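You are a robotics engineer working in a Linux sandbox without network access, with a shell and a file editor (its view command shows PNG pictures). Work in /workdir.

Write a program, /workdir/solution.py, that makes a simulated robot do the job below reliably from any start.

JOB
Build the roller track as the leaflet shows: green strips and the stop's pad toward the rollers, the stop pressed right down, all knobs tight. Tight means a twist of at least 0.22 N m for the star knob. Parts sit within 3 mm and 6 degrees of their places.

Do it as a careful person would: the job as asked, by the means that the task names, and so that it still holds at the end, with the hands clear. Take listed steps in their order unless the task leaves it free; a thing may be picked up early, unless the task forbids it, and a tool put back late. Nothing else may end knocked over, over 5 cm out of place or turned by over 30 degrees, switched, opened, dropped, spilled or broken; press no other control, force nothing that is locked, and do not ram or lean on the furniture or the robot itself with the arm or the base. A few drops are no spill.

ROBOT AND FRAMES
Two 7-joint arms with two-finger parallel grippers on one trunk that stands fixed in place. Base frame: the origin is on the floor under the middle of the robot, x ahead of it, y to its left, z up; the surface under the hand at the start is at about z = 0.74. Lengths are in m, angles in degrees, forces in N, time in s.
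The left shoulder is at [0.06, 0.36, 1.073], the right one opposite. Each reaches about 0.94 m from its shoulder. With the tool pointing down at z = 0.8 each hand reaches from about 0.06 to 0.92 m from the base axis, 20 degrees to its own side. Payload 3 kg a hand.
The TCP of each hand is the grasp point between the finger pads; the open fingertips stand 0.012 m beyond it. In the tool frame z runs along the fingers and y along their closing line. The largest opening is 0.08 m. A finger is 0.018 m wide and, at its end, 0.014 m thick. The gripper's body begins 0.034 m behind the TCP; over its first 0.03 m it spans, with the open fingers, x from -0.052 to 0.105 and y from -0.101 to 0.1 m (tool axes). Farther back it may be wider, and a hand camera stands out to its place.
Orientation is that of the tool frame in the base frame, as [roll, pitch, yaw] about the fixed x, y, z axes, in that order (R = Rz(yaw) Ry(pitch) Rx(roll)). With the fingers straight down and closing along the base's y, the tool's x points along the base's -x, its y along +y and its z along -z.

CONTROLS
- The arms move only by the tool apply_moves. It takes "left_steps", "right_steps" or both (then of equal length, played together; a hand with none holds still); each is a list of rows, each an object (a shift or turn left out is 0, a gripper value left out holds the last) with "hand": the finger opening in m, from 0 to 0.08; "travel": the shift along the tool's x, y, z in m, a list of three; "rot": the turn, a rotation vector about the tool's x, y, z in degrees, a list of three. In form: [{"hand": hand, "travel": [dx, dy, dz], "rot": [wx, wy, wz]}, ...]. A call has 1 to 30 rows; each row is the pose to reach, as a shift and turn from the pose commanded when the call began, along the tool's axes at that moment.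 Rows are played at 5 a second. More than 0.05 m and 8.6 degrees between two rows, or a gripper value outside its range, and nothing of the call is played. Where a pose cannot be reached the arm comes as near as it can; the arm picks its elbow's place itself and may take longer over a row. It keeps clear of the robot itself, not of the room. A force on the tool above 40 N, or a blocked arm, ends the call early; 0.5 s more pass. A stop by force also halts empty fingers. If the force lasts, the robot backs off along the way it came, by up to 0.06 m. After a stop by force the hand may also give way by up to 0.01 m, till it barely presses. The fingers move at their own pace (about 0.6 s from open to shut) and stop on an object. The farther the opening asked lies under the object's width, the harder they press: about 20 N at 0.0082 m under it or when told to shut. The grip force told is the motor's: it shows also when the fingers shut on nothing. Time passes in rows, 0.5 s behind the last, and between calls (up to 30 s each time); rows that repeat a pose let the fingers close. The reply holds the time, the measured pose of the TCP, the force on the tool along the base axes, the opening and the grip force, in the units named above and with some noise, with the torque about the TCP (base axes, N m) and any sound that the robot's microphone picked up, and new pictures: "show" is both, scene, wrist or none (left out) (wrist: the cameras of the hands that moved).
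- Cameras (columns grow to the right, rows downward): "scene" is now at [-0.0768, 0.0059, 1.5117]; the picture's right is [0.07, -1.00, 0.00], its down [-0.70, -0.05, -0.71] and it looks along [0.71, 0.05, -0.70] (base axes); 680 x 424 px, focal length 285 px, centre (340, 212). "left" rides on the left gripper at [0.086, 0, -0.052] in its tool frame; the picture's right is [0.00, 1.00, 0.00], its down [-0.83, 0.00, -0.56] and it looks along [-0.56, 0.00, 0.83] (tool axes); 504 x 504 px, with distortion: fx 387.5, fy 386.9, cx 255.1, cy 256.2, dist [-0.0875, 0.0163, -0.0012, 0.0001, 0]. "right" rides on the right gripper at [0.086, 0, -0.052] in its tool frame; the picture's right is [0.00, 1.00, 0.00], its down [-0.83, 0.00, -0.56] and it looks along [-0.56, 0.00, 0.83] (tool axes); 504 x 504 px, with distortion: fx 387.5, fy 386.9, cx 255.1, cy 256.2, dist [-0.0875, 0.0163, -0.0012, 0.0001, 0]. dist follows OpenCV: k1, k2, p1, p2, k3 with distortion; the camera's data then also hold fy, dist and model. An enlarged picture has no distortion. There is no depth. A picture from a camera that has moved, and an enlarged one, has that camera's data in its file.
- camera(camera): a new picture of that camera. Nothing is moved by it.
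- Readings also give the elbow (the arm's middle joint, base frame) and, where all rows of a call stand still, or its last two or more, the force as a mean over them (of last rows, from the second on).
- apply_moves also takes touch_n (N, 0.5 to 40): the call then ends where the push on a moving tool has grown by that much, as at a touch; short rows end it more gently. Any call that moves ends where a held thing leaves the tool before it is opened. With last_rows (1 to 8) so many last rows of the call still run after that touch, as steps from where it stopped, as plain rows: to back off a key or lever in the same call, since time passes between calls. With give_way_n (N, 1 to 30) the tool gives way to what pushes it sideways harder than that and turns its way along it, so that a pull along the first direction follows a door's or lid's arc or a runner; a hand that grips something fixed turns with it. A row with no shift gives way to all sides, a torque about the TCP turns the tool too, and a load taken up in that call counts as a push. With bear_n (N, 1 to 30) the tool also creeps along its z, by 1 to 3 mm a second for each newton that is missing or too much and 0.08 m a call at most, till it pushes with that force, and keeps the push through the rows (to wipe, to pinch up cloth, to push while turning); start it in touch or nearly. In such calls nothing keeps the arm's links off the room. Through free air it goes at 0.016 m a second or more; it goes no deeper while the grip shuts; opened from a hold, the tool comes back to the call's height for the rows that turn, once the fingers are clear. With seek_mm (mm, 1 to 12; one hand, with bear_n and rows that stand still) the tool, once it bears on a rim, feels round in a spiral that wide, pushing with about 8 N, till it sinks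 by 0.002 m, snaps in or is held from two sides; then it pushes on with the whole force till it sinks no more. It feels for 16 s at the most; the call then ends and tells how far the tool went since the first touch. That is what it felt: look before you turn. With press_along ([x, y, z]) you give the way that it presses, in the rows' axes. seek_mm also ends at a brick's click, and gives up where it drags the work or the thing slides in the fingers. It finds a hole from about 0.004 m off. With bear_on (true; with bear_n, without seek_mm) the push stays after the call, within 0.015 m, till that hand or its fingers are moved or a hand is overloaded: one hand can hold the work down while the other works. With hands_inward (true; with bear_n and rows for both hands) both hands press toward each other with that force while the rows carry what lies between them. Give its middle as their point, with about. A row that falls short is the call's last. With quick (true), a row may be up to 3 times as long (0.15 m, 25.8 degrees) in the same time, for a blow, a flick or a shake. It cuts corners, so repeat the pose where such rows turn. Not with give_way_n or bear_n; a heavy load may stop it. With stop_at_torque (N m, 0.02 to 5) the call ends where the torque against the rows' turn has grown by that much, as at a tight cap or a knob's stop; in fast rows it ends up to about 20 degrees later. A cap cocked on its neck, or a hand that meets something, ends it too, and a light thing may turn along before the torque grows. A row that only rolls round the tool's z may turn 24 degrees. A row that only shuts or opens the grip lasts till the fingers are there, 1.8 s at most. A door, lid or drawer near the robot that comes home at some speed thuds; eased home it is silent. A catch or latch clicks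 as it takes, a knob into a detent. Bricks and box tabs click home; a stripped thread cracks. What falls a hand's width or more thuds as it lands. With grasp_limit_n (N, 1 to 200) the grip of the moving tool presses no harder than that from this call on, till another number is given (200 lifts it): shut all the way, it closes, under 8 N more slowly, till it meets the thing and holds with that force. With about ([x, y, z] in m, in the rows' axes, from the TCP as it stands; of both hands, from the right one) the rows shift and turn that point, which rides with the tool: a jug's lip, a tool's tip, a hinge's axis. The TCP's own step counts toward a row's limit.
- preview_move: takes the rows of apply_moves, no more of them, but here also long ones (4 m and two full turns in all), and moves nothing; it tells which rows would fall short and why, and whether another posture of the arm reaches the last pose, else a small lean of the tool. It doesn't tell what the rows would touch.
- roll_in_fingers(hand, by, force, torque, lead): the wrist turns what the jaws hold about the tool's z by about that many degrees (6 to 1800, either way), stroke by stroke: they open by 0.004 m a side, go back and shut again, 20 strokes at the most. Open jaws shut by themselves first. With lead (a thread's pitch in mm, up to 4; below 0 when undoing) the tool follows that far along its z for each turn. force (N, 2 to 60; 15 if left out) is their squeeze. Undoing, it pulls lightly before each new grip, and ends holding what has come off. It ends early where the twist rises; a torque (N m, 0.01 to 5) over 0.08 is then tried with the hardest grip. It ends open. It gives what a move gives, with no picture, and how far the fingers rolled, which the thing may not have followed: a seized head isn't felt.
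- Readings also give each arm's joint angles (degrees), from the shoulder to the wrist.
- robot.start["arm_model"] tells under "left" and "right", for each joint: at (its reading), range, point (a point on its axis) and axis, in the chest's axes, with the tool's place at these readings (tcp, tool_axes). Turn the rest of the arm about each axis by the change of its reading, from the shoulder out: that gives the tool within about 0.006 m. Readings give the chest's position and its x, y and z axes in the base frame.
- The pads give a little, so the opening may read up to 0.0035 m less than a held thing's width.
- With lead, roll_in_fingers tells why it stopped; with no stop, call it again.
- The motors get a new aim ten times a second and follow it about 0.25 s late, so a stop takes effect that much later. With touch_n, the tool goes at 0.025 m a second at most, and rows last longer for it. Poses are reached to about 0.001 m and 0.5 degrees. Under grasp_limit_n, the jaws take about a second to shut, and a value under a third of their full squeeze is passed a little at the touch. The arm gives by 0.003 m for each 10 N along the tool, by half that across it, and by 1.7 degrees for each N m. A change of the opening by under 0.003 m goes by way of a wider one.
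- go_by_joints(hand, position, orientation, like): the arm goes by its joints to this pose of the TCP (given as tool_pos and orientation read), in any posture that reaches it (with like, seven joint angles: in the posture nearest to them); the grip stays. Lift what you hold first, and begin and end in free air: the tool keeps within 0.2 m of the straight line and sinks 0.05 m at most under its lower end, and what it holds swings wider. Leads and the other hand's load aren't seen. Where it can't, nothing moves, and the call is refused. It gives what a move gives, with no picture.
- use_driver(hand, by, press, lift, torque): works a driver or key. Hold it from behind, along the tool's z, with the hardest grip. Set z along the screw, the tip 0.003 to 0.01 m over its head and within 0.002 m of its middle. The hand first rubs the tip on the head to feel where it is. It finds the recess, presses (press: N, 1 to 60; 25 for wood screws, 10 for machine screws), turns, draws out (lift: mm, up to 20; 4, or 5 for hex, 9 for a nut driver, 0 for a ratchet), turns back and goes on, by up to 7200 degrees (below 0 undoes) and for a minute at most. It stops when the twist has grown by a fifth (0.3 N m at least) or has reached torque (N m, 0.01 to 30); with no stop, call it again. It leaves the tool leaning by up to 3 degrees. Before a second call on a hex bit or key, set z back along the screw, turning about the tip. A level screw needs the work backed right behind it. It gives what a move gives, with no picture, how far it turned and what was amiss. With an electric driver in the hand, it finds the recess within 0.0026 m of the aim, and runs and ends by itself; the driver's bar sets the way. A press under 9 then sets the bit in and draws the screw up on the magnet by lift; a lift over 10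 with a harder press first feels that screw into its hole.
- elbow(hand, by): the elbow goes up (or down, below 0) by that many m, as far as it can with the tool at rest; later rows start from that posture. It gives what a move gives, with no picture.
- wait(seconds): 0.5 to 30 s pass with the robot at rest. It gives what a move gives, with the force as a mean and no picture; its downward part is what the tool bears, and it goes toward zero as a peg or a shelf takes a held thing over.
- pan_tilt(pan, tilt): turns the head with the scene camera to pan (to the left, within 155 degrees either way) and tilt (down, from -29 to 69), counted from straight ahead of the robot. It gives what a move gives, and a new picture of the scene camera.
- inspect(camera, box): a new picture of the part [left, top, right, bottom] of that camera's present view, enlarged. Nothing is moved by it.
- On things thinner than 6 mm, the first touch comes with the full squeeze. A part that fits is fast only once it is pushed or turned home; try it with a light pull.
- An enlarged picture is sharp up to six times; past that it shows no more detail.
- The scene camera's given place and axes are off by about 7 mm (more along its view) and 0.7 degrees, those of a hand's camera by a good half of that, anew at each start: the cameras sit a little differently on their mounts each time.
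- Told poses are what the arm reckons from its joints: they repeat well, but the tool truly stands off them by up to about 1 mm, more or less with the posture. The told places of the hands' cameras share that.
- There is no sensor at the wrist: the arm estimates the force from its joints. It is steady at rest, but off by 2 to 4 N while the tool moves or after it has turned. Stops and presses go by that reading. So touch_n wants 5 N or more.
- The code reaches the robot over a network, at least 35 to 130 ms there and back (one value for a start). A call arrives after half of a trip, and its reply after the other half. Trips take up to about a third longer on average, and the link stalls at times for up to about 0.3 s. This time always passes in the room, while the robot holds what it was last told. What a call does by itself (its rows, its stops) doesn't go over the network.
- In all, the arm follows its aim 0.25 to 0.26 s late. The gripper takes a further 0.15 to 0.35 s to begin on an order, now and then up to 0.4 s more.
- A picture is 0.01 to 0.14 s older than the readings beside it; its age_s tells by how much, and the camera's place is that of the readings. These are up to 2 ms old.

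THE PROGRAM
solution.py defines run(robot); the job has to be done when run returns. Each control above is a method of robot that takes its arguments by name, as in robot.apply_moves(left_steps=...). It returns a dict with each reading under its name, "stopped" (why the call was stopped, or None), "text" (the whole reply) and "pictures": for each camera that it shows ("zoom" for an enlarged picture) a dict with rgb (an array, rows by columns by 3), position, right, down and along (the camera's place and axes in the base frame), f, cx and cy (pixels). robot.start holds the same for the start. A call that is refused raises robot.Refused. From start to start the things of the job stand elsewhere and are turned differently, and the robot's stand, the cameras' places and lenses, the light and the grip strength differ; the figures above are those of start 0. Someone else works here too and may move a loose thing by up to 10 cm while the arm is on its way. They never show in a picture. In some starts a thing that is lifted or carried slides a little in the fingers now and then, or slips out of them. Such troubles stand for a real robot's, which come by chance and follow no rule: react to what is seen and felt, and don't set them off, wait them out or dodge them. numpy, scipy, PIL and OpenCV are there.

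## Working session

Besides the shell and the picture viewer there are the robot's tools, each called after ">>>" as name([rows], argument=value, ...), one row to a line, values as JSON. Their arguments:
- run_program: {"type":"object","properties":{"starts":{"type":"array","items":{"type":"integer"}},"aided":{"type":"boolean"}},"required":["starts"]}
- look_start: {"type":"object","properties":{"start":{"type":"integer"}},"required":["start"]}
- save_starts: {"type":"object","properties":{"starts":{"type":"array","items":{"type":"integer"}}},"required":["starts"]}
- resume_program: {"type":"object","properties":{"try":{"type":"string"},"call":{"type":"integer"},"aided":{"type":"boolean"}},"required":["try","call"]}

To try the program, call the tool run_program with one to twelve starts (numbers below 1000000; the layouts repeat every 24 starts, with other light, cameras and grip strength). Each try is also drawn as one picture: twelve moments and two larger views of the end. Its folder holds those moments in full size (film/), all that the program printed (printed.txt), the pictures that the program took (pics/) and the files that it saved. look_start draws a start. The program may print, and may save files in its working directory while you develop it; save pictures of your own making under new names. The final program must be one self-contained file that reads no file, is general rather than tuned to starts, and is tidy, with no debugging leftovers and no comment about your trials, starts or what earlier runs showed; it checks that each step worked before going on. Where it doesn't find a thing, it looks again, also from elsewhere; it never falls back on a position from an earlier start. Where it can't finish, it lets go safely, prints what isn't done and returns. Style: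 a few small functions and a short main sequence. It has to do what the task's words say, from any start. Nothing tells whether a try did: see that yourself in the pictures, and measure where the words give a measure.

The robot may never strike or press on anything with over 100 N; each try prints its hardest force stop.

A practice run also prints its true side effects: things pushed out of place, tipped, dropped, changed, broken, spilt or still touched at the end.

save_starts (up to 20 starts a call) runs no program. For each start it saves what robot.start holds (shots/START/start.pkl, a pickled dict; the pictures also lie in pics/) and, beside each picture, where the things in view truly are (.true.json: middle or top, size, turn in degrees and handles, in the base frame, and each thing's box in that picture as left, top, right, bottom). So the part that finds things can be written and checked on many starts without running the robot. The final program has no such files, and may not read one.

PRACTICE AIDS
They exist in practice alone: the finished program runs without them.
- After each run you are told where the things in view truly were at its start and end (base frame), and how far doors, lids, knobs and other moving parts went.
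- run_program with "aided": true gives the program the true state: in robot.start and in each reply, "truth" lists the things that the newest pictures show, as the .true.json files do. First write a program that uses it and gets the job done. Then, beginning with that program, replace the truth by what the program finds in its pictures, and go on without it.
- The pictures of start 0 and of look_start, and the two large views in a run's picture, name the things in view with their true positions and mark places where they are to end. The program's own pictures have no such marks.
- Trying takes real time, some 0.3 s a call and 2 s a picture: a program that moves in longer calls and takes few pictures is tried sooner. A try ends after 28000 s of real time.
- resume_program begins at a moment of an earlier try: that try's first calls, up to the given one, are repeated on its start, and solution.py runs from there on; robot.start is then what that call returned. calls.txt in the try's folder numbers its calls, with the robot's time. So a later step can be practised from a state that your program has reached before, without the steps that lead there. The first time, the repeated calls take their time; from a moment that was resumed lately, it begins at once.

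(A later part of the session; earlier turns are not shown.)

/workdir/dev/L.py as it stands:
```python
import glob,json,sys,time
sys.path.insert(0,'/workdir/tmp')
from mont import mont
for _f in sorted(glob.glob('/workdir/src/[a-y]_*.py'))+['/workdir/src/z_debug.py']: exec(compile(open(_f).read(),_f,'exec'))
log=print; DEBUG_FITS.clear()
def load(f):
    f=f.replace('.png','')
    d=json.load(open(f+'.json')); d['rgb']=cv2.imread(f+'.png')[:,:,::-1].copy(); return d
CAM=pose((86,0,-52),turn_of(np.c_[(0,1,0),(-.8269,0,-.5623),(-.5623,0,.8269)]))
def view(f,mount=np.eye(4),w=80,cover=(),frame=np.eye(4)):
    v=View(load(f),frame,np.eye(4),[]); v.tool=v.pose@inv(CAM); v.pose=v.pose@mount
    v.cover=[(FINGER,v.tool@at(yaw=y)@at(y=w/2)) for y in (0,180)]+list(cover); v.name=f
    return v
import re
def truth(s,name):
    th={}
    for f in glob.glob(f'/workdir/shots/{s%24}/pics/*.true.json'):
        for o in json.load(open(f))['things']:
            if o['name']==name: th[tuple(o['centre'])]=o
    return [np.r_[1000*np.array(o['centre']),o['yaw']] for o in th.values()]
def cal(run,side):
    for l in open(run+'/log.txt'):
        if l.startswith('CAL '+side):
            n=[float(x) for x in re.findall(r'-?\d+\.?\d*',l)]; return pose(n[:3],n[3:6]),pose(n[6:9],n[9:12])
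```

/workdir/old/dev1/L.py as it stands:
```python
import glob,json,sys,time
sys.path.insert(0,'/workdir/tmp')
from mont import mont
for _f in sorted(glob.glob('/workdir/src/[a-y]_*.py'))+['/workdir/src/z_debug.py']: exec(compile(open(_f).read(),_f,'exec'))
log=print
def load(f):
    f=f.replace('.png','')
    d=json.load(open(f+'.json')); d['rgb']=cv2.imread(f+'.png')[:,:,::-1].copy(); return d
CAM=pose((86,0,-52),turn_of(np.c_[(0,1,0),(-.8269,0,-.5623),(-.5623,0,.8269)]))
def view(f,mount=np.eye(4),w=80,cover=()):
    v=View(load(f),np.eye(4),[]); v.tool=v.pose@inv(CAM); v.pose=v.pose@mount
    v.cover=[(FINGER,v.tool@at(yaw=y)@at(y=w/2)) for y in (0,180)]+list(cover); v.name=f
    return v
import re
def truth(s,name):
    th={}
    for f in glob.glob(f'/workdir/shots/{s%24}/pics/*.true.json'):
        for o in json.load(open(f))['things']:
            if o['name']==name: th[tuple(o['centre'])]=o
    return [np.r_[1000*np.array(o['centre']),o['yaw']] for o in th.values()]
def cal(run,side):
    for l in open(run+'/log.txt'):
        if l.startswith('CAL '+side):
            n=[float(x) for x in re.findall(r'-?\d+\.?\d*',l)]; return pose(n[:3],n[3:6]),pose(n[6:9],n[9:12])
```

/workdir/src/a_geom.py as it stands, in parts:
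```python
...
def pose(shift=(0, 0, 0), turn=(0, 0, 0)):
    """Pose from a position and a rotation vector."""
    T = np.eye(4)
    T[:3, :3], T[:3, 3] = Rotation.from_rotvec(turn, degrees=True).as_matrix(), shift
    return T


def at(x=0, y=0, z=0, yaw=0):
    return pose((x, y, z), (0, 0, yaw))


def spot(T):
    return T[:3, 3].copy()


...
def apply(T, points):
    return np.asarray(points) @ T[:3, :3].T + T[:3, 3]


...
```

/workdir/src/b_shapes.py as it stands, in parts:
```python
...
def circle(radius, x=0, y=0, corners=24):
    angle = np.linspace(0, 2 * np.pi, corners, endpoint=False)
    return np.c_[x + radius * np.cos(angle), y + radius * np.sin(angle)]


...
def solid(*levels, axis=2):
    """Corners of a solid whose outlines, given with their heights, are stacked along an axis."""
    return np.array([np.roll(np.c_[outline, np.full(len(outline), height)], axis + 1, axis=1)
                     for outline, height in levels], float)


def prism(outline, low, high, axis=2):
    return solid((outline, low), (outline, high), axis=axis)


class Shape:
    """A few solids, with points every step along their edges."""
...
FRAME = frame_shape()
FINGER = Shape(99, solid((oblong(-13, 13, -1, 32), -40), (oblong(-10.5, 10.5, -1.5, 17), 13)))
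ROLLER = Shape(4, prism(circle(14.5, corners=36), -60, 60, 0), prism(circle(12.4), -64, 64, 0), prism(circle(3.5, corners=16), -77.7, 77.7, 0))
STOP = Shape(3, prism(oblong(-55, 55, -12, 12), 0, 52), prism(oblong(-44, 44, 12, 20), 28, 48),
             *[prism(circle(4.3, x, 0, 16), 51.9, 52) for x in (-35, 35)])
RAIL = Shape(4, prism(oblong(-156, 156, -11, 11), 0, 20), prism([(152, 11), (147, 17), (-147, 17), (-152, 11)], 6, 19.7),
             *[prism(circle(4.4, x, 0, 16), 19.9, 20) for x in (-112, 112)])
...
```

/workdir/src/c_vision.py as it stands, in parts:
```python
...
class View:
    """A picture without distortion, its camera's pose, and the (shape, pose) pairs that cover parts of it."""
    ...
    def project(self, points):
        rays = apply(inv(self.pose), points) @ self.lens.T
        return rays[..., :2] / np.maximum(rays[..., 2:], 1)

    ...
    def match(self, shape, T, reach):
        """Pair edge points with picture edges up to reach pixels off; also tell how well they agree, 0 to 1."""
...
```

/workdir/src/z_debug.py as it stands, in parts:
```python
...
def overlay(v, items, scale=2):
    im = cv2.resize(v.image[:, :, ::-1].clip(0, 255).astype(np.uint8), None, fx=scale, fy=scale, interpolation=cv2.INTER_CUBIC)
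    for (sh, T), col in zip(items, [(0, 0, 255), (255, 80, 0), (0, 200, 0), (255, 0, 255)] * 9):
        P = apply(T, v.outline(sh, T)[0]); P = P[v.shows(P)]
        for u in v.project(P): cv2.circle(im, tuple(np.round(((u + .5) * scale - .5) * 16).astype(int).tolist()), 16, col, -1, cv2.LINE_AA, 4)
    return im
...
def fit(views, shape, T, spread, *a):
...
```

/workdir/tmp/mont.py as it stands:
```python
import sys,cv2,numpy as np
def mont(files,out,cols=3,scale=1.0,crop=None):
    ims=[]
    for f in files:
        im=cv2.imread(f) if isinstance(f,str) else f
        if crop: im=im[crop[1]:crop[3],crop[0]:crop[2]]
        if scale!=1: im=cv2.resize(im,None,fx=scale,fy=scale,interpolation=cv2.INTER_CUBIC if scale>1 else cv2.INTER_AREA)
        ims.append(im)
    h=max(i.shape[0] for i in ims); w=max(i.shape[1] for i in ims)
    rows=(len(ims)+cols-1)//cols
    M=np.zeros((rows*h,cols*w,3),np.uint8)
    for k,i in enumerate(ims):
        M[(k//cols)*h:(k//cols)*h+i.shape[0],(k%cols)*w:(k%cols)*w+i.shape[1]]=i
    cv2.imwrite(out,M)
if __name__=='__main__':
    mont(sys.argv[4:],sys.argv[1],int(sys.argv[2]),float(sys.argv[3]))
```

View /workdir/tmp/a.png

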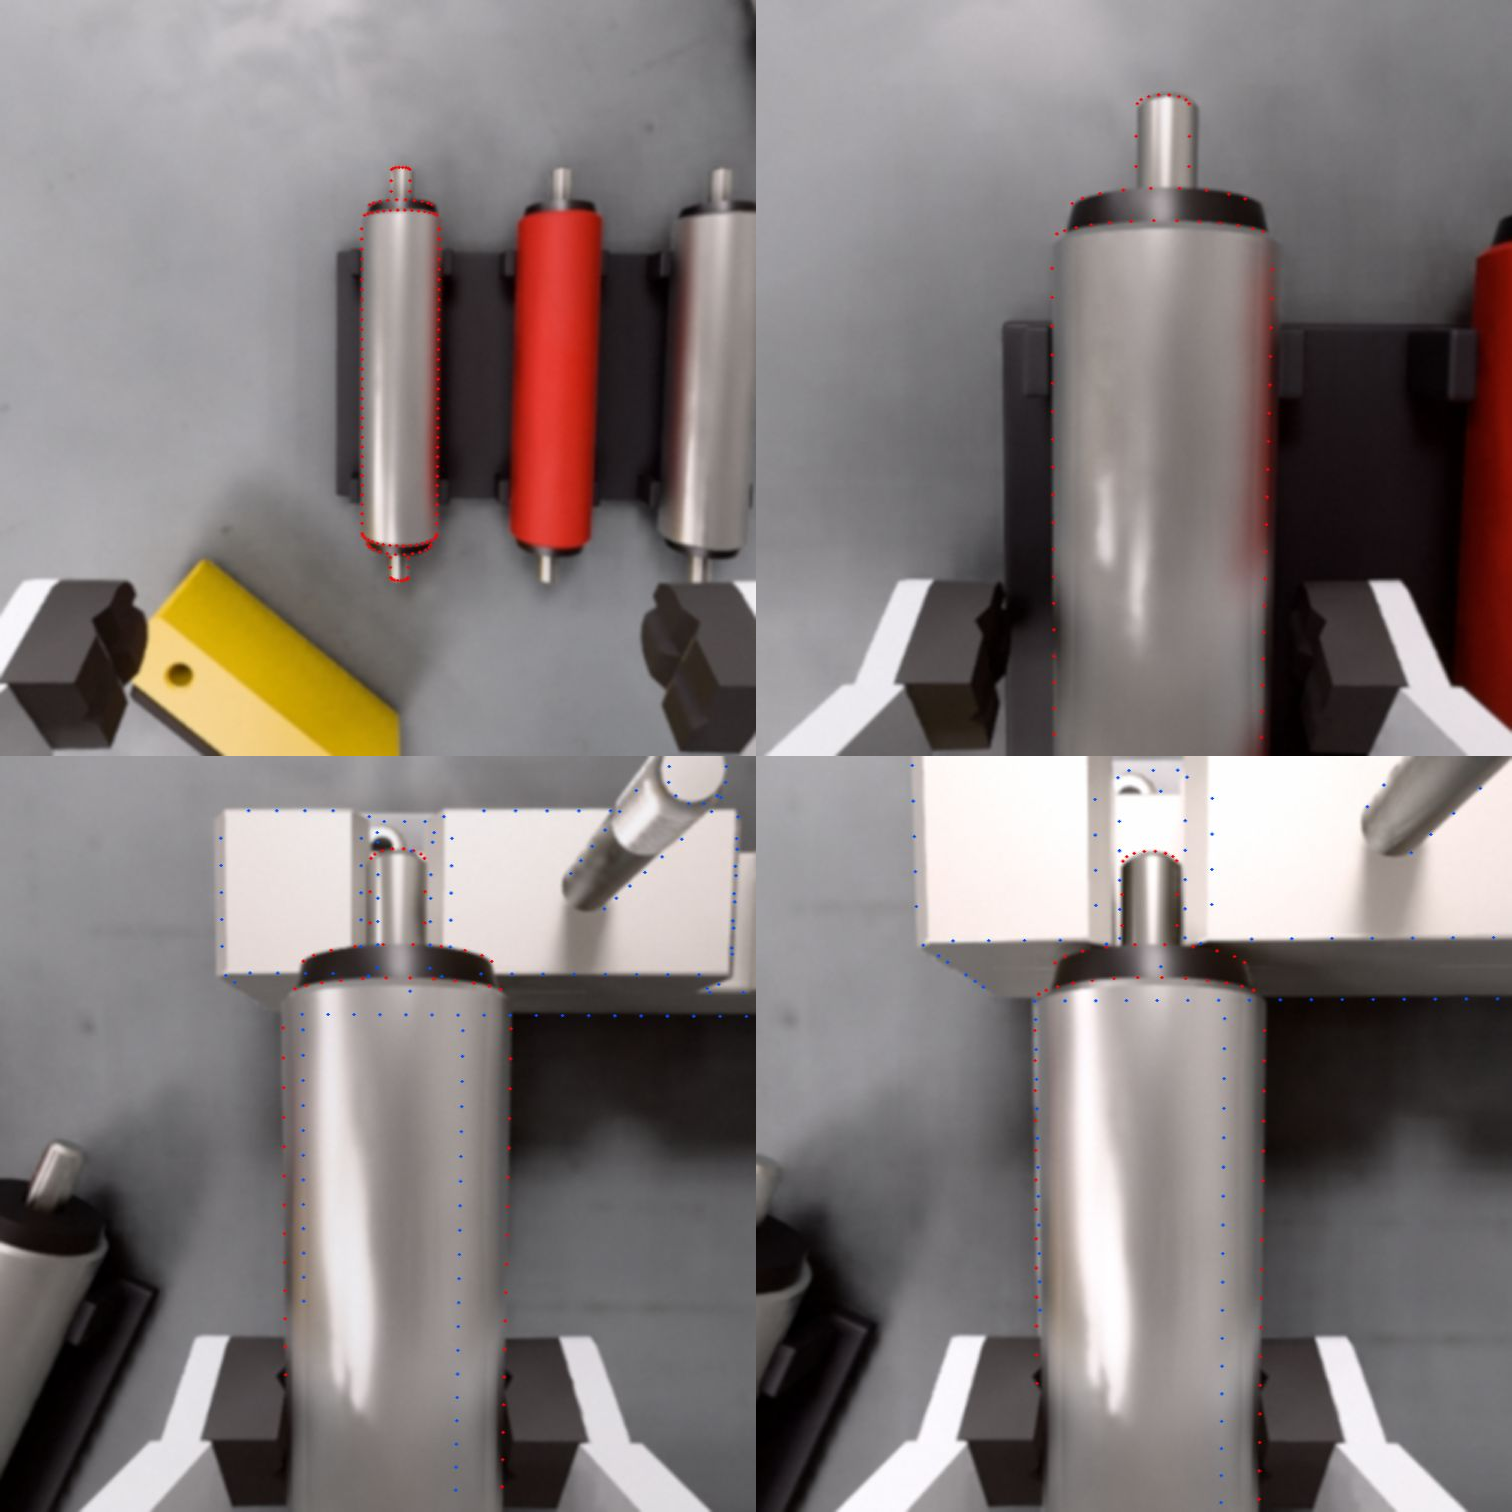

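```bash
cd /workdir && ls runs/022*/pics | head -20 | tr '\n' ' '; cat >> dev/L.py <<'E'
def views_of(run):
    run=glob.glob(f'/workdir/runs/{run}*')[0] if '/' not in run else run
    rows=[json.loads(l) for l in open(run+'/views.txt')]
    pics=[f for f in sorted(glob.glob(run+'/pics/*.png'),key=lambda f:int(os.path.basename(f).split('_')[0])) if not os.path.basename(f).startswith('000') and ('left' in f or 'right' in f)]
    out={}
    for name,F,M,P,w in rows:
        F,M,P=map(np.array,(F,M,P))
        for f in pics:
            d=json.load(open(f[:-4]+'.json'))
            if norm(1000*np.array(d['position'])-spot(F@P@CAM))<1.5 and os.path.basename(f).split('_')[1][0]==name[-1]:
                out[int(name[:4])]=(f,F,M,P,w,name); pics.remove(f); break
    return out
def V(tab,n):
    f,F,M,P,w,name=tab[n]; v=View(load(f),F,M,[(FINGER,P@at(yaw=y)@at(y=w/2)) for y in (0,180)]); v.tool=P; v.name=name; return v
def crop(v,items,centre,half,scale=5):
    im=overlay(v,items,scale); u=(v.project(np.array([centre],float))[0]*scale).astype(int); h=half*scale
    im=cv2.copyMakeBorder(im,h,h,h,h,0); return im[u[1]:u[1]+2*h,u[0]:u[0]+2*h]
def tune(make,p0,data,rounds=4,prior=0.6):
    """data: (view,T,spread); fits shape parameters and poses"""
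    from scipy.optimize import least_squares
    p=np.array(p0,float); Ts=[T for _,T,_ in data]; X=np.zeros((len(data),6))
    for r in range(rounds):
        sh=make(*p); J=[]
        for d in np.eye(len(p))*0.002:
            o=make(*(p+d)); assert len(o.points)==len(sh.points),d; J.append((o.points-sh.points)/0.002)
        J=np.array(J); key={tuple(q):i for i,q in enumerate(sh.points)}
        TT=lambda i,x: at(*spot(Ts[i]))@pose(x[:3],x[3:])@at(*-spot(Ts[i]))@Ts[i]
        M=[v.match(sh,TT(i,X[i]),(6,4,3,2.5,2,2)[r]) for i,(v,_,_) in enumerate(data)]; I=[[key[tuple(q)] for q in m[0]] for m in M]
        def res(y):
            dp=y[:len(p)]; x=y[len(p):].reshape(-1,6); P=sh.points+np.tensordot(dp,J,1)
            return np.concatenate([((v.project(apply(TT(i,x[i]),P[I[i]]))-M[i][1])*M[i][2]).sum(1) for i,(v,_,_) in enumerate(data)]+[.5*(p+dp-p0)/prior]+[np.tile(.3*x[i]/s,6) for i,(_,_,s) in enumerate(data)])
        y=least_squares(res,np.r_[0*p,X.ravel()],loss='soft_l1',f_scale=.5,max_nfev=12).x; p=p+y[:len(p)]; X=y[len(p):].reshape(-1,6)
        print(r,p,np.array([m[3] for m in M]))
    print(X); return p,[TT(i,X[i]) for i in range(len(data))]
E
cat > dev/t24.py <<'E'
from L import *
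tab=views_of('022'); print(sorted(tab))
def make(r,l,c,r1,r2,l2,ra,la): return Shape(4, solid(*[(circle(a,corners=36),x) for a,x in ((r-c,-l),(r,c-l),(r,l-c),(r-c,l))],axis=0), solid(*[(circle(a),x) for a,x in ((r2,-l2),(r1,-l+.5),(r1,l-.5),(r2,l2))],axis=0), prism(circle(ra,corners=16),-la,la,0))
data=[]
for n in (26,29): data.append((V(tab,n),at(17.7,344.6,19.5,-25.8),np.array((2,2,.5,.01,.2,1))))
for n in (40,51):
    v=V(tab,n); T=at(0,140,40); v.cover.append((ROLLER,T)); F,q=fit([v],FRAME,at(),(1.5,1.5,1.5,.1,.1,.1)); v.cover.pop(); v.pose=inv(F)@v.pose
    data.append((v,T,np.array((2,1,.2,.01,.1,1))))
import pickle
C=pickle.load(open('/workdir/runs/008_start0/cal.pkl','rb'))
for f in sorted(glob.glob('/workdir/runs/017_start0/pics/*t.png'))[:6]:
    if '/000' in f: continue
    F,M=C['right' in f]; v=view(f,M,frame=F); v.cover+=[(RAIL,at(-28,55,54.5,84)),(RAIL,at(-79,0,50,-90)),(STOP,at(0,-190,36))]
    print(f,spot(v.pose))
p,Ts=tune(make,(15,60.2,.9,13.4,12.6,64.1,4,77.7),data)
sh=make(*p)
cv2.imwrite('/workdir/tmp/a.png',np.hstack([crop(v,[(sh,T)],apply(T,(58,0,5)),90,3) for (v,_,_),T in list(zip(data,Ts))[:3]]))
E
cd dev; python3 t24.py
```

```text
000_left.json 000_left.png 000_right.json 000_right.png 000_scene.json 000_scene.png 006_right.json 006_right.png 008_right.json 008_right.png 011_right.json 011_right.png 014_right.json 014_right.png 019_left.json 019_left.png 022_left.json 022_left.png 024_left.json 024_left.png [5, 7, 9, 11, 15, 17, 21, 24, 26, 29, 35, 38, 40, 42, 45, 48, 51, 56, 59, 79, 82, 85, 87, 92, 95, 100, 112, 114, 120, 123, 126, 128, 130, 133, 139, 142, 145, 149, 152, 160, 169, 174, 180, 183, 185, 193, 195]Traceback (most recent call last):
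  File "/workdir/dev/t24.py", line 7, in <module>
    v=V(tab,n); T=at(0,140,40); v.cover.append((ROLLER,T)); F,q=fit([v],FRAME,at(),(1.5,1.5,1.5,.1,.1,.1)); v.cover.pop(); v.pose=inv(F)@v.pose
                                                                ~~~^^^^^^^^^^^^^^^^^^^^^^^^^^^^^^^^^^^^^^^
  File "/workdir/src/z_debug.py", line 38, in fit
    while f.f_code.co_name.startswith('<'): f = f.f_back
          ^^^^^^^^
AttributeError: 'NoneType' object has no attribute 'f_code'
```

View /workdir/tmp/a.png

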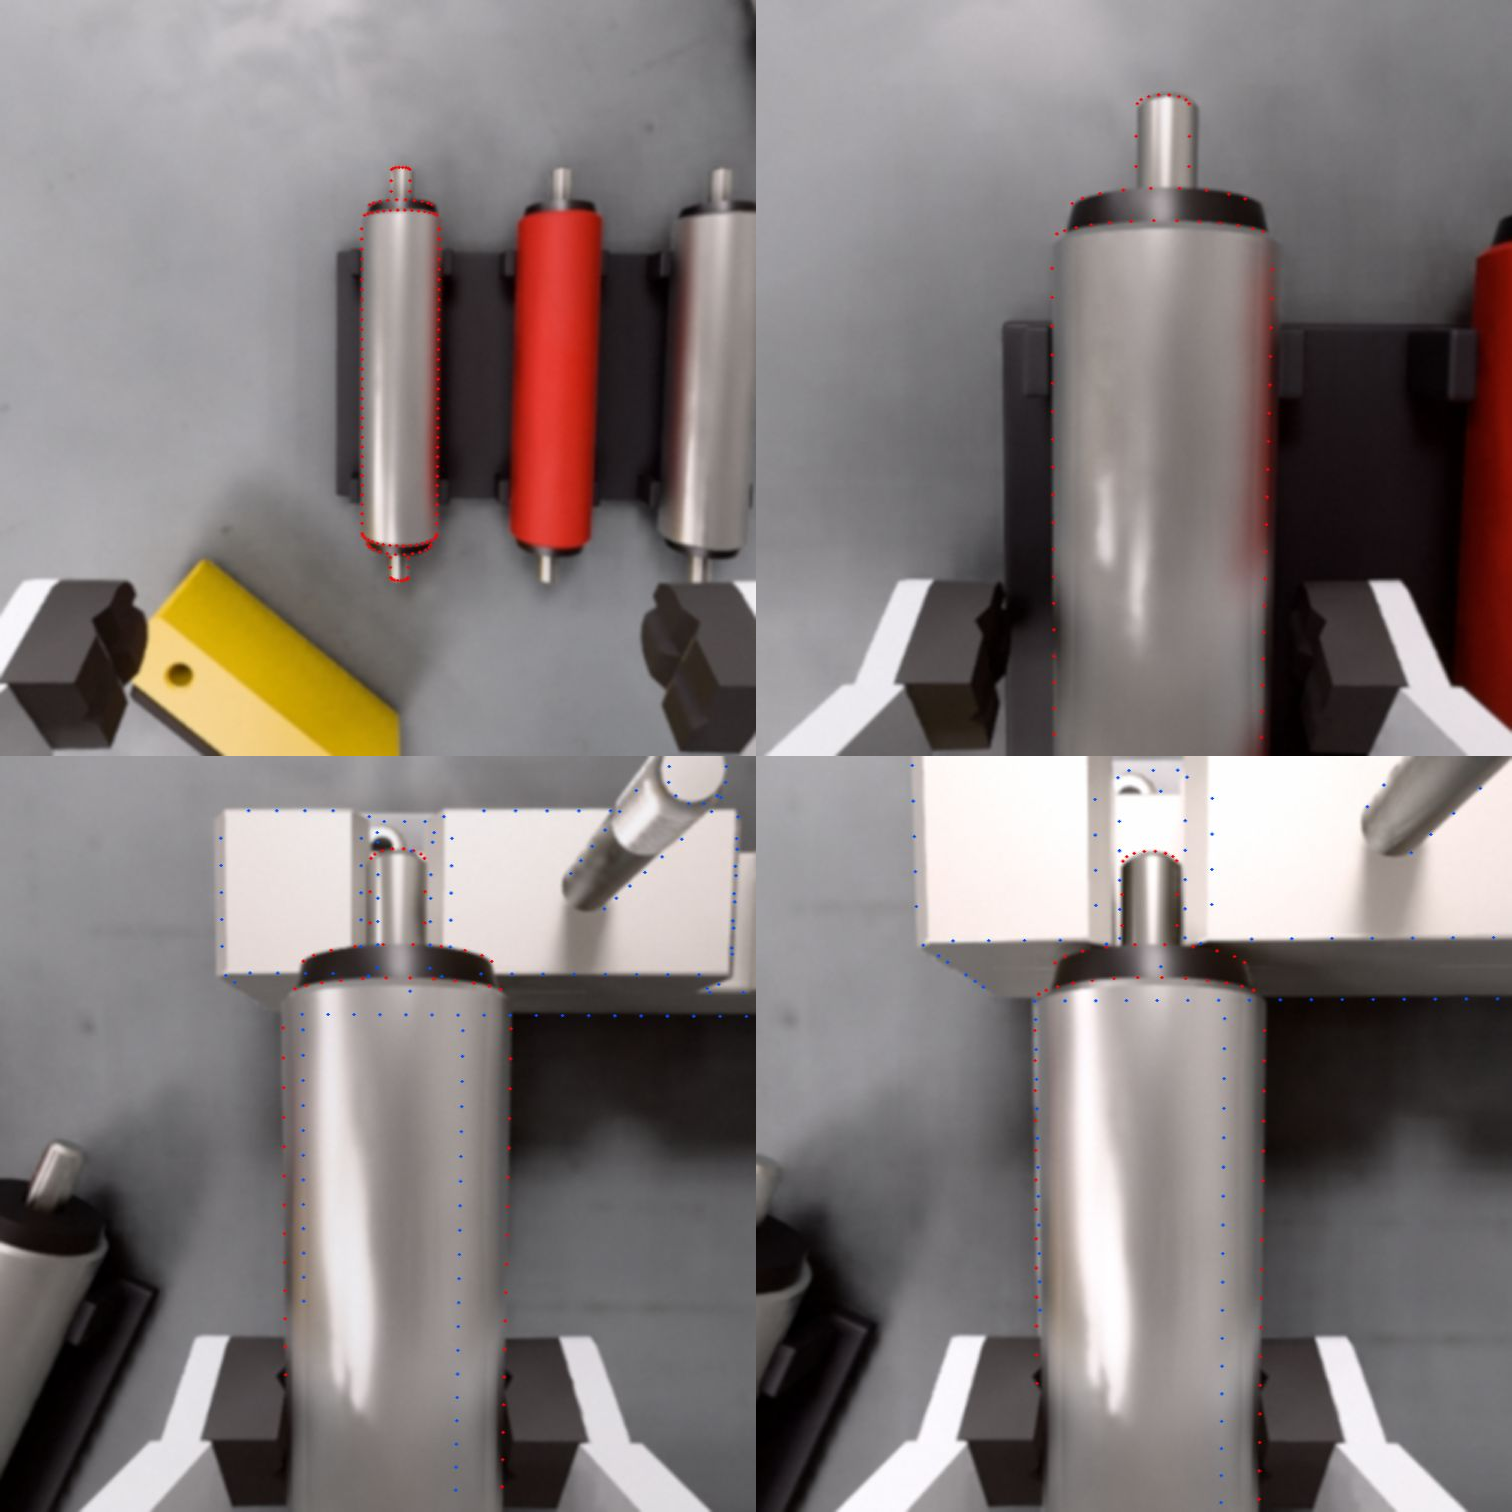

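```bash
cd /workdir && ls src dev runs | head -100 && wc -l src/* && cat src/a_geom.py src/b_shapes.py src/c_vision.py
```

```text
dev:
L.py
base.py
base2.py
build.sh
cal0.py
core0.py
fit0.py
framedims.py
frames24.py
h0.py
h1.py
leaf.py
lg
m1.py
m10.py
m11.py
m2.py
m3.py
m4.py
m5.py
m6.py
m7.py
m8.py
m9.py
partdims.py
resume.sh
t1.py
t2.py
t20.py
t21.py
t22.py
t23.py
t24.py
util.py

runs:
003_start0
004_start0
005_start0
006_start11
006_start4
006_start6
006_start8
007_start0
008_start0
009_start0
010_start0
011_start0
012_start0
013_start0
014_start0
015_start0
016_start0
017_start0
018_start0
019_start0
020_start0
021_start1
021_start12
021_start13
021_start16
021_start19
021_start2
021_start21
021_start22
021_start3
021_start5
021_start7
021_start9
022_start3

src:
a_geom.py
b_shapes.py
c_vision.py
d_hand.py
e_skills.py
f_steps.py
z_debug.py
   71 src/a_geom.py
  103 src/b_shapes.py
  142 src/c_vision.py
   92 src/d_hand.py
  128 src/e_skills.py
  196 src/f_steps.py
   95 src/z_debug.py
  827 total
"""Build the roller track: six rollers, the end stop, two guide rails and four star knobs.

Parts are found by fitting models of their edges to the pictures of the hand cameras.
Poses are 4 x 4 matrices in the axes of the track's frame: the origin on the table between the four studs,
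x away from the robot, y to its left. Lengths are in mm, angles in degrees.
"""
from collections import namedtuple

import cv2
import numpy as np
from numpy.linalg import inv, norm
from scipy.spatial import ConvexHull
from scipy.spatial.transform import Rotation


class Trouble(Exception):
    """A step did not work."""


def check(condition, complaint):
    if not condition:
        raise Trouble(complaint)


# ---------------------------------------------------------------- poses

def pose(shift=(0, 0, 0), turn=(0, 0, 0)):
    """Pose from a position and a rotation vector."""
    T = np.eye(4)
    T[:3, :3], T[:3, 3] = Rotation.from_rotvec(turn, degrees=True).as_matrix(), shift
    return T


def at(x=0, y=0, z=0, yaw=0):
    return pose((x, y, z), (0, 0, yaw))


def spot(T):
    return T[:3, 3].copy()


def turn_of(T):
    return Rotation.from_matrix(T[:3, :3]).as_rotvec(degrees=True)


def yaw_of(T):
    return np.degrees(np.arctan2(T[1, 0], T[0, 0]))


def turned(T, yaw):
    """T turned about the vertical through its origin."""
    return at(*spot(T), yaw) @ at(*-spot(T)) @ T


def wrap(angle, period=360):
    return (angle + period / 2) % period - period / 2


def apply(T, points):
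    return np.asarray(points) @ T[:3, :3].T + T[:3, 3]


def unit(v):
    return v / np.maximum(norm(v, axis=-1, keepdims=True), 1e-12)


def grip(point=(0, 0, 0), yaw=0, lean=0):
    """Tool pose: the camera on the side that yaw names, the fingers leaning out that way."""
    return at(*point, yaw) @ pose(turn=(0, -lean, 0)) @ pose(turn=(180, 0, 0))


# ---------------------------------------------------------------- models of the parts

def circle(radius, x=0, y=0, corners=24):
    angle = np.linspace(0, 2 * np.pi, corners, endpoint=False)
    return np.c_[x + radius * np.cos(angle), y + radius * np.sin(angle)]


def oblong(x0, x1, y0, y1):
    return [(x0, y0), (x1, y0), (x1, y1), (x0, y1)]


def solid(*levels, axis=2):
    """Corners of a solid whose outlines, given with their heights, are stacked along an axis."""
    return np.array([np.roll(np.c_[outline, np.full(len(outline), height)], axis + 1, axis=1)
                     for outline, height in levels], float)


def prism(outline, low, high, axis=2):
    return solid((outline, low), (outline, high), axis=axis)


class Shape:
    """A few solids, with points every step along their edges."""

    def __init__(self, step, *solids):
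        self.hulls = [np.unique(ConvexHull(s.reshape(-1, 3)).equations.round(5), axis=0) for s in solids]
        edges = []
        for number, s in enumerate(solids):
            beside = np.roll(s, -1, 1)
            walls = unit(np.cross(beside[1:] - s[:-1], s[1:] - beside[:-1]))
            lid = np.broadcast_to(unit(np.cross(s[0], beside[0]).sum(0)), s[:1].shape)
            faces = np.concatenate([-lid, walls, lid])
            for group in (s, beside, faces[:-1], faces[1:]), (s[:-1], s[1:], walls, np.roll(walls, 1, 1)):
                for a, b, face, other in np.stack(group, 2).reshape(-1, 4, 3):
                    for point in np.linspace(a, b, int(norm(b - a) / step) + 3)[1:-1]:
                        edges.append((point, unit(b - a), face, other, number))
        points, _, face, other, _ = edges = [np.array(column) for column in zip(*edges)]
        seam = sum(self.holds(points + a * face + b * other) for a in (-0.2, 0.2) for b in (-0.2, 0.2)) == 2
        self.points, self.along, self.face, self.other, self.owner = [column[~seam] for column in edges]

    def holds(self, points):
        return np.any([(points @ hull[:, :3].T + hull[:, 3] < 0).all(1) for hull in self.hulls], 0)

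    def hides(self, eye, points, owner=-1):
        """Which points lie behind one of the solids, their own apart."""
        hidden = np.zeros(len(points), bool)
        for number, hull in enumerate(self.hulls):
            out, rate = points @ hull[:, :3].T + hull[:, 3] + 0.2, (eye - points) @ hull[:, :3].T + 1e-9
            enters, leaves = np.where(rate < 0, -out / rate, 0).max(1), np.where(rate > 0, -out / rate, 1).min(1)
            hidden |= (enters.clip(0) < leaves) & (owner != number)
        return hidden

    def edges(self, eye):
        """Points and directions of the outline and the sharp edges that show from eye."""
        sight = unit(eye - self.points)
        front, also = (self.face * sight).sum(1) > 0, (self.other * sight).sum(1) > 0
        sharp = (self.face * self.other).sum(1) < 0.85
        shown = np.flatnonzero(((front != also) | front & sharp) & (abs((sight * self.along).sum(1)) < 0.95))
        shown = shown[~self.hides(eye, self.points[shown], self.owner[shown])]
        return self.points[shown], self.along[shown]


def frame_shape():
    solids = [prism(oblong(-66, 66, -205.5, -176), 10, 36)] + [prism(oblong(-108, 108, y, y + 36), 0, 8) for y in (-201, 126)]
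    for x in -90, 66:
        solids.append(prism(oblong(x, x + 24, -205.5, 168), 8, 36))
        for y in range(-168, 169, 56):
            tooth = np.array([(-23.4, 36), (23.4, 36), (23.4, 46.4), (21.2, 50), (-21.2, 50), (-23.4, 46.4)]) + (y, 0)
            tooth[:, 0] = np.where(tooth[:, 0] < -168, -205.5, np.minimum(tooth[:, 0], 168))
            solids.append(prism(tooth, x, x + 24, axis=0))
    for x, y, top in [(x, y, 80) for x in (-79, 79) for y in (-112, 112)] + [(-35, -190, 52), (35, -190, 52)]:
        solids.append(solid(*[(circle(radius, x, y, 12), z) for radius, z in ((3.8, 36), (3.8, top - 2), (3, top))]))
    return Shape(6, *solids)


def star(radius):
    return circle(radius + 1.3 * np.cos(np.arange(72) * np.pi / 6), corners=72)


FRAME = frame_shape()
FINGER = Shape(99, solid((oblong(-13, 13, -1, 32), -40), (oblong(-10.5, 10.5, -1.5, 17), 13)))
ROLLER = Shape(4, prism(circle(14.5, corners=36), -60, 60, 0), prism(circle(12.4), -64, 64, 0), prism(circle(3.5, corners=16), -77.7, 77.7, 0))
STOP = Shape(3, prism(oblong(-55, 55, -12, 12), 0, 52), prism(oblong(-44, 44, 12, 20), 28, 48),
             *[prism(circle(4.3, x, 0, 16), 51.9, 52) for x in (-35, 35)])
RAIL = Shape(4, prism(oblong(-156, 156, -11, 11), 0, 20), prism([(152, 11), (147, 17), (-147, 17), (-152, 11)], 6, 19.7),
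             *[prism(circle(4.4, x, 0, 16), 19.9, 20) for x in (-112, 112)])
KNOB = Shape(99, solid((star(13.9), 8), (star(15.7), 10), (star(15.7), 20), (star(13.9), 22)),
             prism(circle(9), 0, 8), prism(circle(5.3), 21.9, 22))




def row(half, y, z):
    return np.linspace((-half, y, z), (half, y, z), 15)


# width: between the fingers; sight: from how far the camera sees all of it; marks: points by their colour
Part = namedtuple("Part", "name shape width sight rests yaws marks")
STEEL_ROLLER = Part("steel roller", ROLLER, 29, 230, [at(z=18)], range(-88, 90, 4), {"grey": row(50, 0, 0)})
BRAKE_ROLLER = STEEL_ROLLER._replace(name="red roller", marks={"red": row(50, 0, 0)})
END_STOP = Part("stop", STOP, 32, 200, [at()], range(-180, 180, 5), {"yellow": row(25, 0, 51), "black": row(38, 17, 47)})
GUIDE_RAIL = Part("rail", RAIL, 28, 330, [at()], range(-180, 180, 2), {"green": row(140, 14.5, 17), "grey": row(100, 0, 19)})
STAR_KNOB = Part("knob", KNOB, 33, 170, [at()], range(-30, 30, 15), {})
# ---------------------------------------------------------------- vision

def sample(image, pixels):
    pixels = pixels.astype(np.float32)
    return cv2.remap(image, pixels[..., 0], pixels[..., 1], cv2.INTER_LINEAR, borderMode=cv2.BORDER_REPLICATE)


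class View:
    """A picture without distortion, its camera's pose, and the (shape, pose) pairs that cover parts of it."""

    def __init__(self, picture, frame, mount, cover):
        self.lens = np.array([[picture["f"], 0, picture["cx"]], [0, picture.get("fy", picture["f"]), picture["cy"]], [0, 0, 1]])
        axes = np.c_[picture["right"], picture["down"], picture["along"]]
        self.pose = inv(frame) @ pose(1000 * np.array(picture["position"]), turn_of(axes)) @ mount
        image = cv2.undistort(np.float32(picture["rgb"]), self.lens, np.float64(picture.get("dist", np.zeros(5))))
        self.image, self.cover = cv2.GaussianBlur(image, (0, 0), 0.6), cover

    def project(self, points):
        rays = apply(inv(self.pose), points) @ self.lens.T
        return rays[..., :2] / np.maximum(rays[..., 2:], 1)

    def shows(self, points):
        pixels = self.project(points)
        shown = ((pixels > 5) & (pixels < np.array(self.image.shape[1::-1]) - 6)).all(1)
        for shape, T in self.cover:
            shown &= ~shape.hides(spot(inv(T) @ self.pose), apply(inv(T), points))
        return shown

    def colours(self, points):
        red, green, blue = sample(self.image, self.project(points)[None])[0].T + 10
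        tests = {"green": green > 1.2 * red, "red": red > 1.6 * green, "yellow": green > 1.4 * blue,
                 "black": green < 0.8 * np.median(self.image)}
        return np.select(list(tests.values()), list(tests), "grey")

    def outline(self, shape, T):
        """The edge points of a shape at T that face the camera, with their normals in the picture."""
        points, along = shape.edges(spot(inv(T) @ self.pose))
        tangent = unit(self.project(apply(T, points + along)) - self.project(apply(T, points)))
        return points, tangent[:, ::-1] * (1, -1)

    def match(self, shape, T, reach):
        """Pair edge points with picture edges up to reach pixels off; also tell how well they agree, 0 to 1."""
        points, normals = self.outline(shape, T)
        shown = self.shows(apply(T, points))
        points, normals = points[shown], normals[shown]
        if len(points) < 12:
            return points[:0], normals[:0], normals[:0], 0
        pixels, steps = self.project(apply(T, points)), np.arange(-reach - 1, reach + 1.1, 0.5)
        line = pixels[:, None] + normals[:, None] * steps[:, None]
        profiles = np.array([sample(self.image, line + side * normals[:, None, ::-1] * (1, -1)) for side in (-1, 0, 1)])
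        slope = norm((profiles[:, :, 2:] - profiles[:, :, :-2]).mean(0), axis=-1)
        askew = norm(profiles[2] - profiles[0], axis=-1)[:, 2:-2] / 2
        before, here, after = slope[:, :-2], slope[:, 1:-1], slope[:, 2:]
        peaks = here * ((here > before) & (here >= after) & (here > 8)) * np.exp(-(steps[2:-2] / reach) ** 2)
        rows = np.flatnonzero(peaks.any(1))
        best = rows, peaks[rows].argmax(1)
        off = steps[best[1] + 2] + (before - after)[best] / (before - 2 * here + after)[best] / 4
        agree = np.isin(np.arange(len(points)), rows[(abs(off) < 1.3) & (askew[best] < 0.35 * here[best])])
        return points[rows], pixels[rows] + normals[rows] * off[:, None], normals[rows], least_share(normals, agree)


def least_share(normals, agree):
    """The share of edges that agree, for the direction in which it is least."""
    some, every = (normals.T * agree) @ normals + 2 * agree.mean() * np.eye(2), normals.T @ normals + 2 * np.eye(2)
    return np.linalg.eigvals(inv(every) @ some).real.min()


def adjust(model, spread, reach):
    """Find the small numbers x for which model(x), a list of (view, shape, pose), fits the pictures."""
    spread = np.array(spread, float)
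    x = np.zeros(len(spread))
    for reach in np.geomspace(reach, 2, 7):
        matches = [view.match(shape, T, reach) for view, shape, T in model(x * spread)]

        def misses(x):
            return np.concatenate([((view.project(apply(T, points)) - pixels) * normals).sum(1)
                                   for (view, _, T), (points, pixels, normals, _) in zip(model(x * spread), matches)])

        miss, step = misses(x), 0 * x
        slopes = np.array([(misses(x + d) - miss) / 0.01 for d in 0.01 * np.eye(len(x))])
        for _ in range(8):
            weighted = 0.2 * slopes / (1 + ((miss + step @ slopes) * 4 / reach) ** 2)
            step = -np.linalg.solve(weighted @ slopes.T + np.eye(len(x)), weighted @ miss + x)
        x = x + step
    return x * spread, np.mean([match[3] for match in matches])


def fit(views, shape, T, spread, reach=8, axes=None):
    """Refine a pose that may be off by spread along and about some axes, else those of the frame."""
    axes = at(*spot(T)) if axes is None else axes

    def moved(x):
        return axes @ pose(x[:3], x[3:]) @ inv(axes) @ T

    x, quality = adjust(lambda x: [(view, shape, moved(x)) for view in views], spread, reach)
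    return moved(x), quality


def edge_maps(view, width):
    """For eight directions, how clear an edge lies within width pixels of each pixel."""
    dx, dy = [cv2.Sobel(view.image, -1, *order) / 8 for order in ((1, 0), (0, 1))]
    strength, maps = norm(np.hypot(dx, dy), axis=2) + 1e-3, []
    for angle in np.arange(8) * np.pi / 8:
        across = norm(dx * np.cos(angle) + dy * np.sin(angle), axis=2)
        clear = np.float32((across / strength) ** 8 * across ** 2 / (across ** 2 + 12 ** 2))
        maps.append(cv2.blur(cv2.dilate(clear, np.ones((width, width))), (3, 3)))
    return np.pad(maps, ((0, 0), (1, 1), (1, 1)), constant_values=0.2)


def search(view, shape, T, span, yaws, step, count):
    """The count most likely poses of a shape that is shifted from T by up to span and turned by one of yaws."""
    line = np.arange(-span, span + 1, step)
    shifts = np.stack(np.meshgrid(line, line, 0), -1).reshape(-1, 3)
    maps = edge_maps(view, int(step * view.lens[0, 0] / norm(spot(T) - spot(view.pose)) / 2) * 2 + 1)
    camera, found = view.lens @ inv(view.pose)[:3], []
    for yaw in yaws:
        points, normals = view.outline(shape, turned(T, yaw))
        some = np.linspace(0, len(points) - 1, 120).astype(int)
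        direction = np.round(np.arctan2(*normals[some].T[::-1]) * 8 / np.pi).astype(int) % 8
        rays = np.float32(apply(camera @ turned(T, yaw), points[some]).T)
        u, v, depth = np.float32(camera[:, :3] @ shifts.T)[..., None] + rays[:, None]
        rows, columns = [(c / depth + 1.5).astype(int).clip(0, size - 1) for c, size in zip((v, u), maps.shape[1:])]
        rarity = np.float32(np.bincount(direction)[direction] ** -0.4)
        score = (maps[direction, rows, columns] @ rarity / rarity.sum()).reshape(len(line), -1)
        for peak in np.flatnonzero((score == cv2.dilate(score, np.ones((5, 5)))) & (score > 0.25)):
            found.append((score.flat[peak], yaw, shifts[peak]))
    best = []
    for _, yaw, shift in sorted(found, key=lambda f: -f[0])[:40 * count]:
        if all(norm(shift - other) > 2 * step or abs(wrap(yaw - turn)) > 90 for turn, other in best):
            best.append((yaw, shift))
    return [pose(shift) @ turned(T, yaw) for yaw, shift in best[:count]]




def recognise(view, part, near, span, count):
    """Where the picture shows the part within span of one of the poses near: (pose, quality), the best first."""
    step = min(part.sight / 65, span / 10)
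    fits = [fit([view], part.shape, T, (4, 4, 2, 0.3, 0.3, 4), 6)
            for rest in near for T in search(view, part.shape, rest, span, part.yaws, step, count)]
    return [(T, quality) for T, quality in sorted(fits, key=lambda found: -found[1])
            if all(np.mean(view.colours(apply(T, points)) == colour) > 0.6 for colour, points in part.marks.items())]
```

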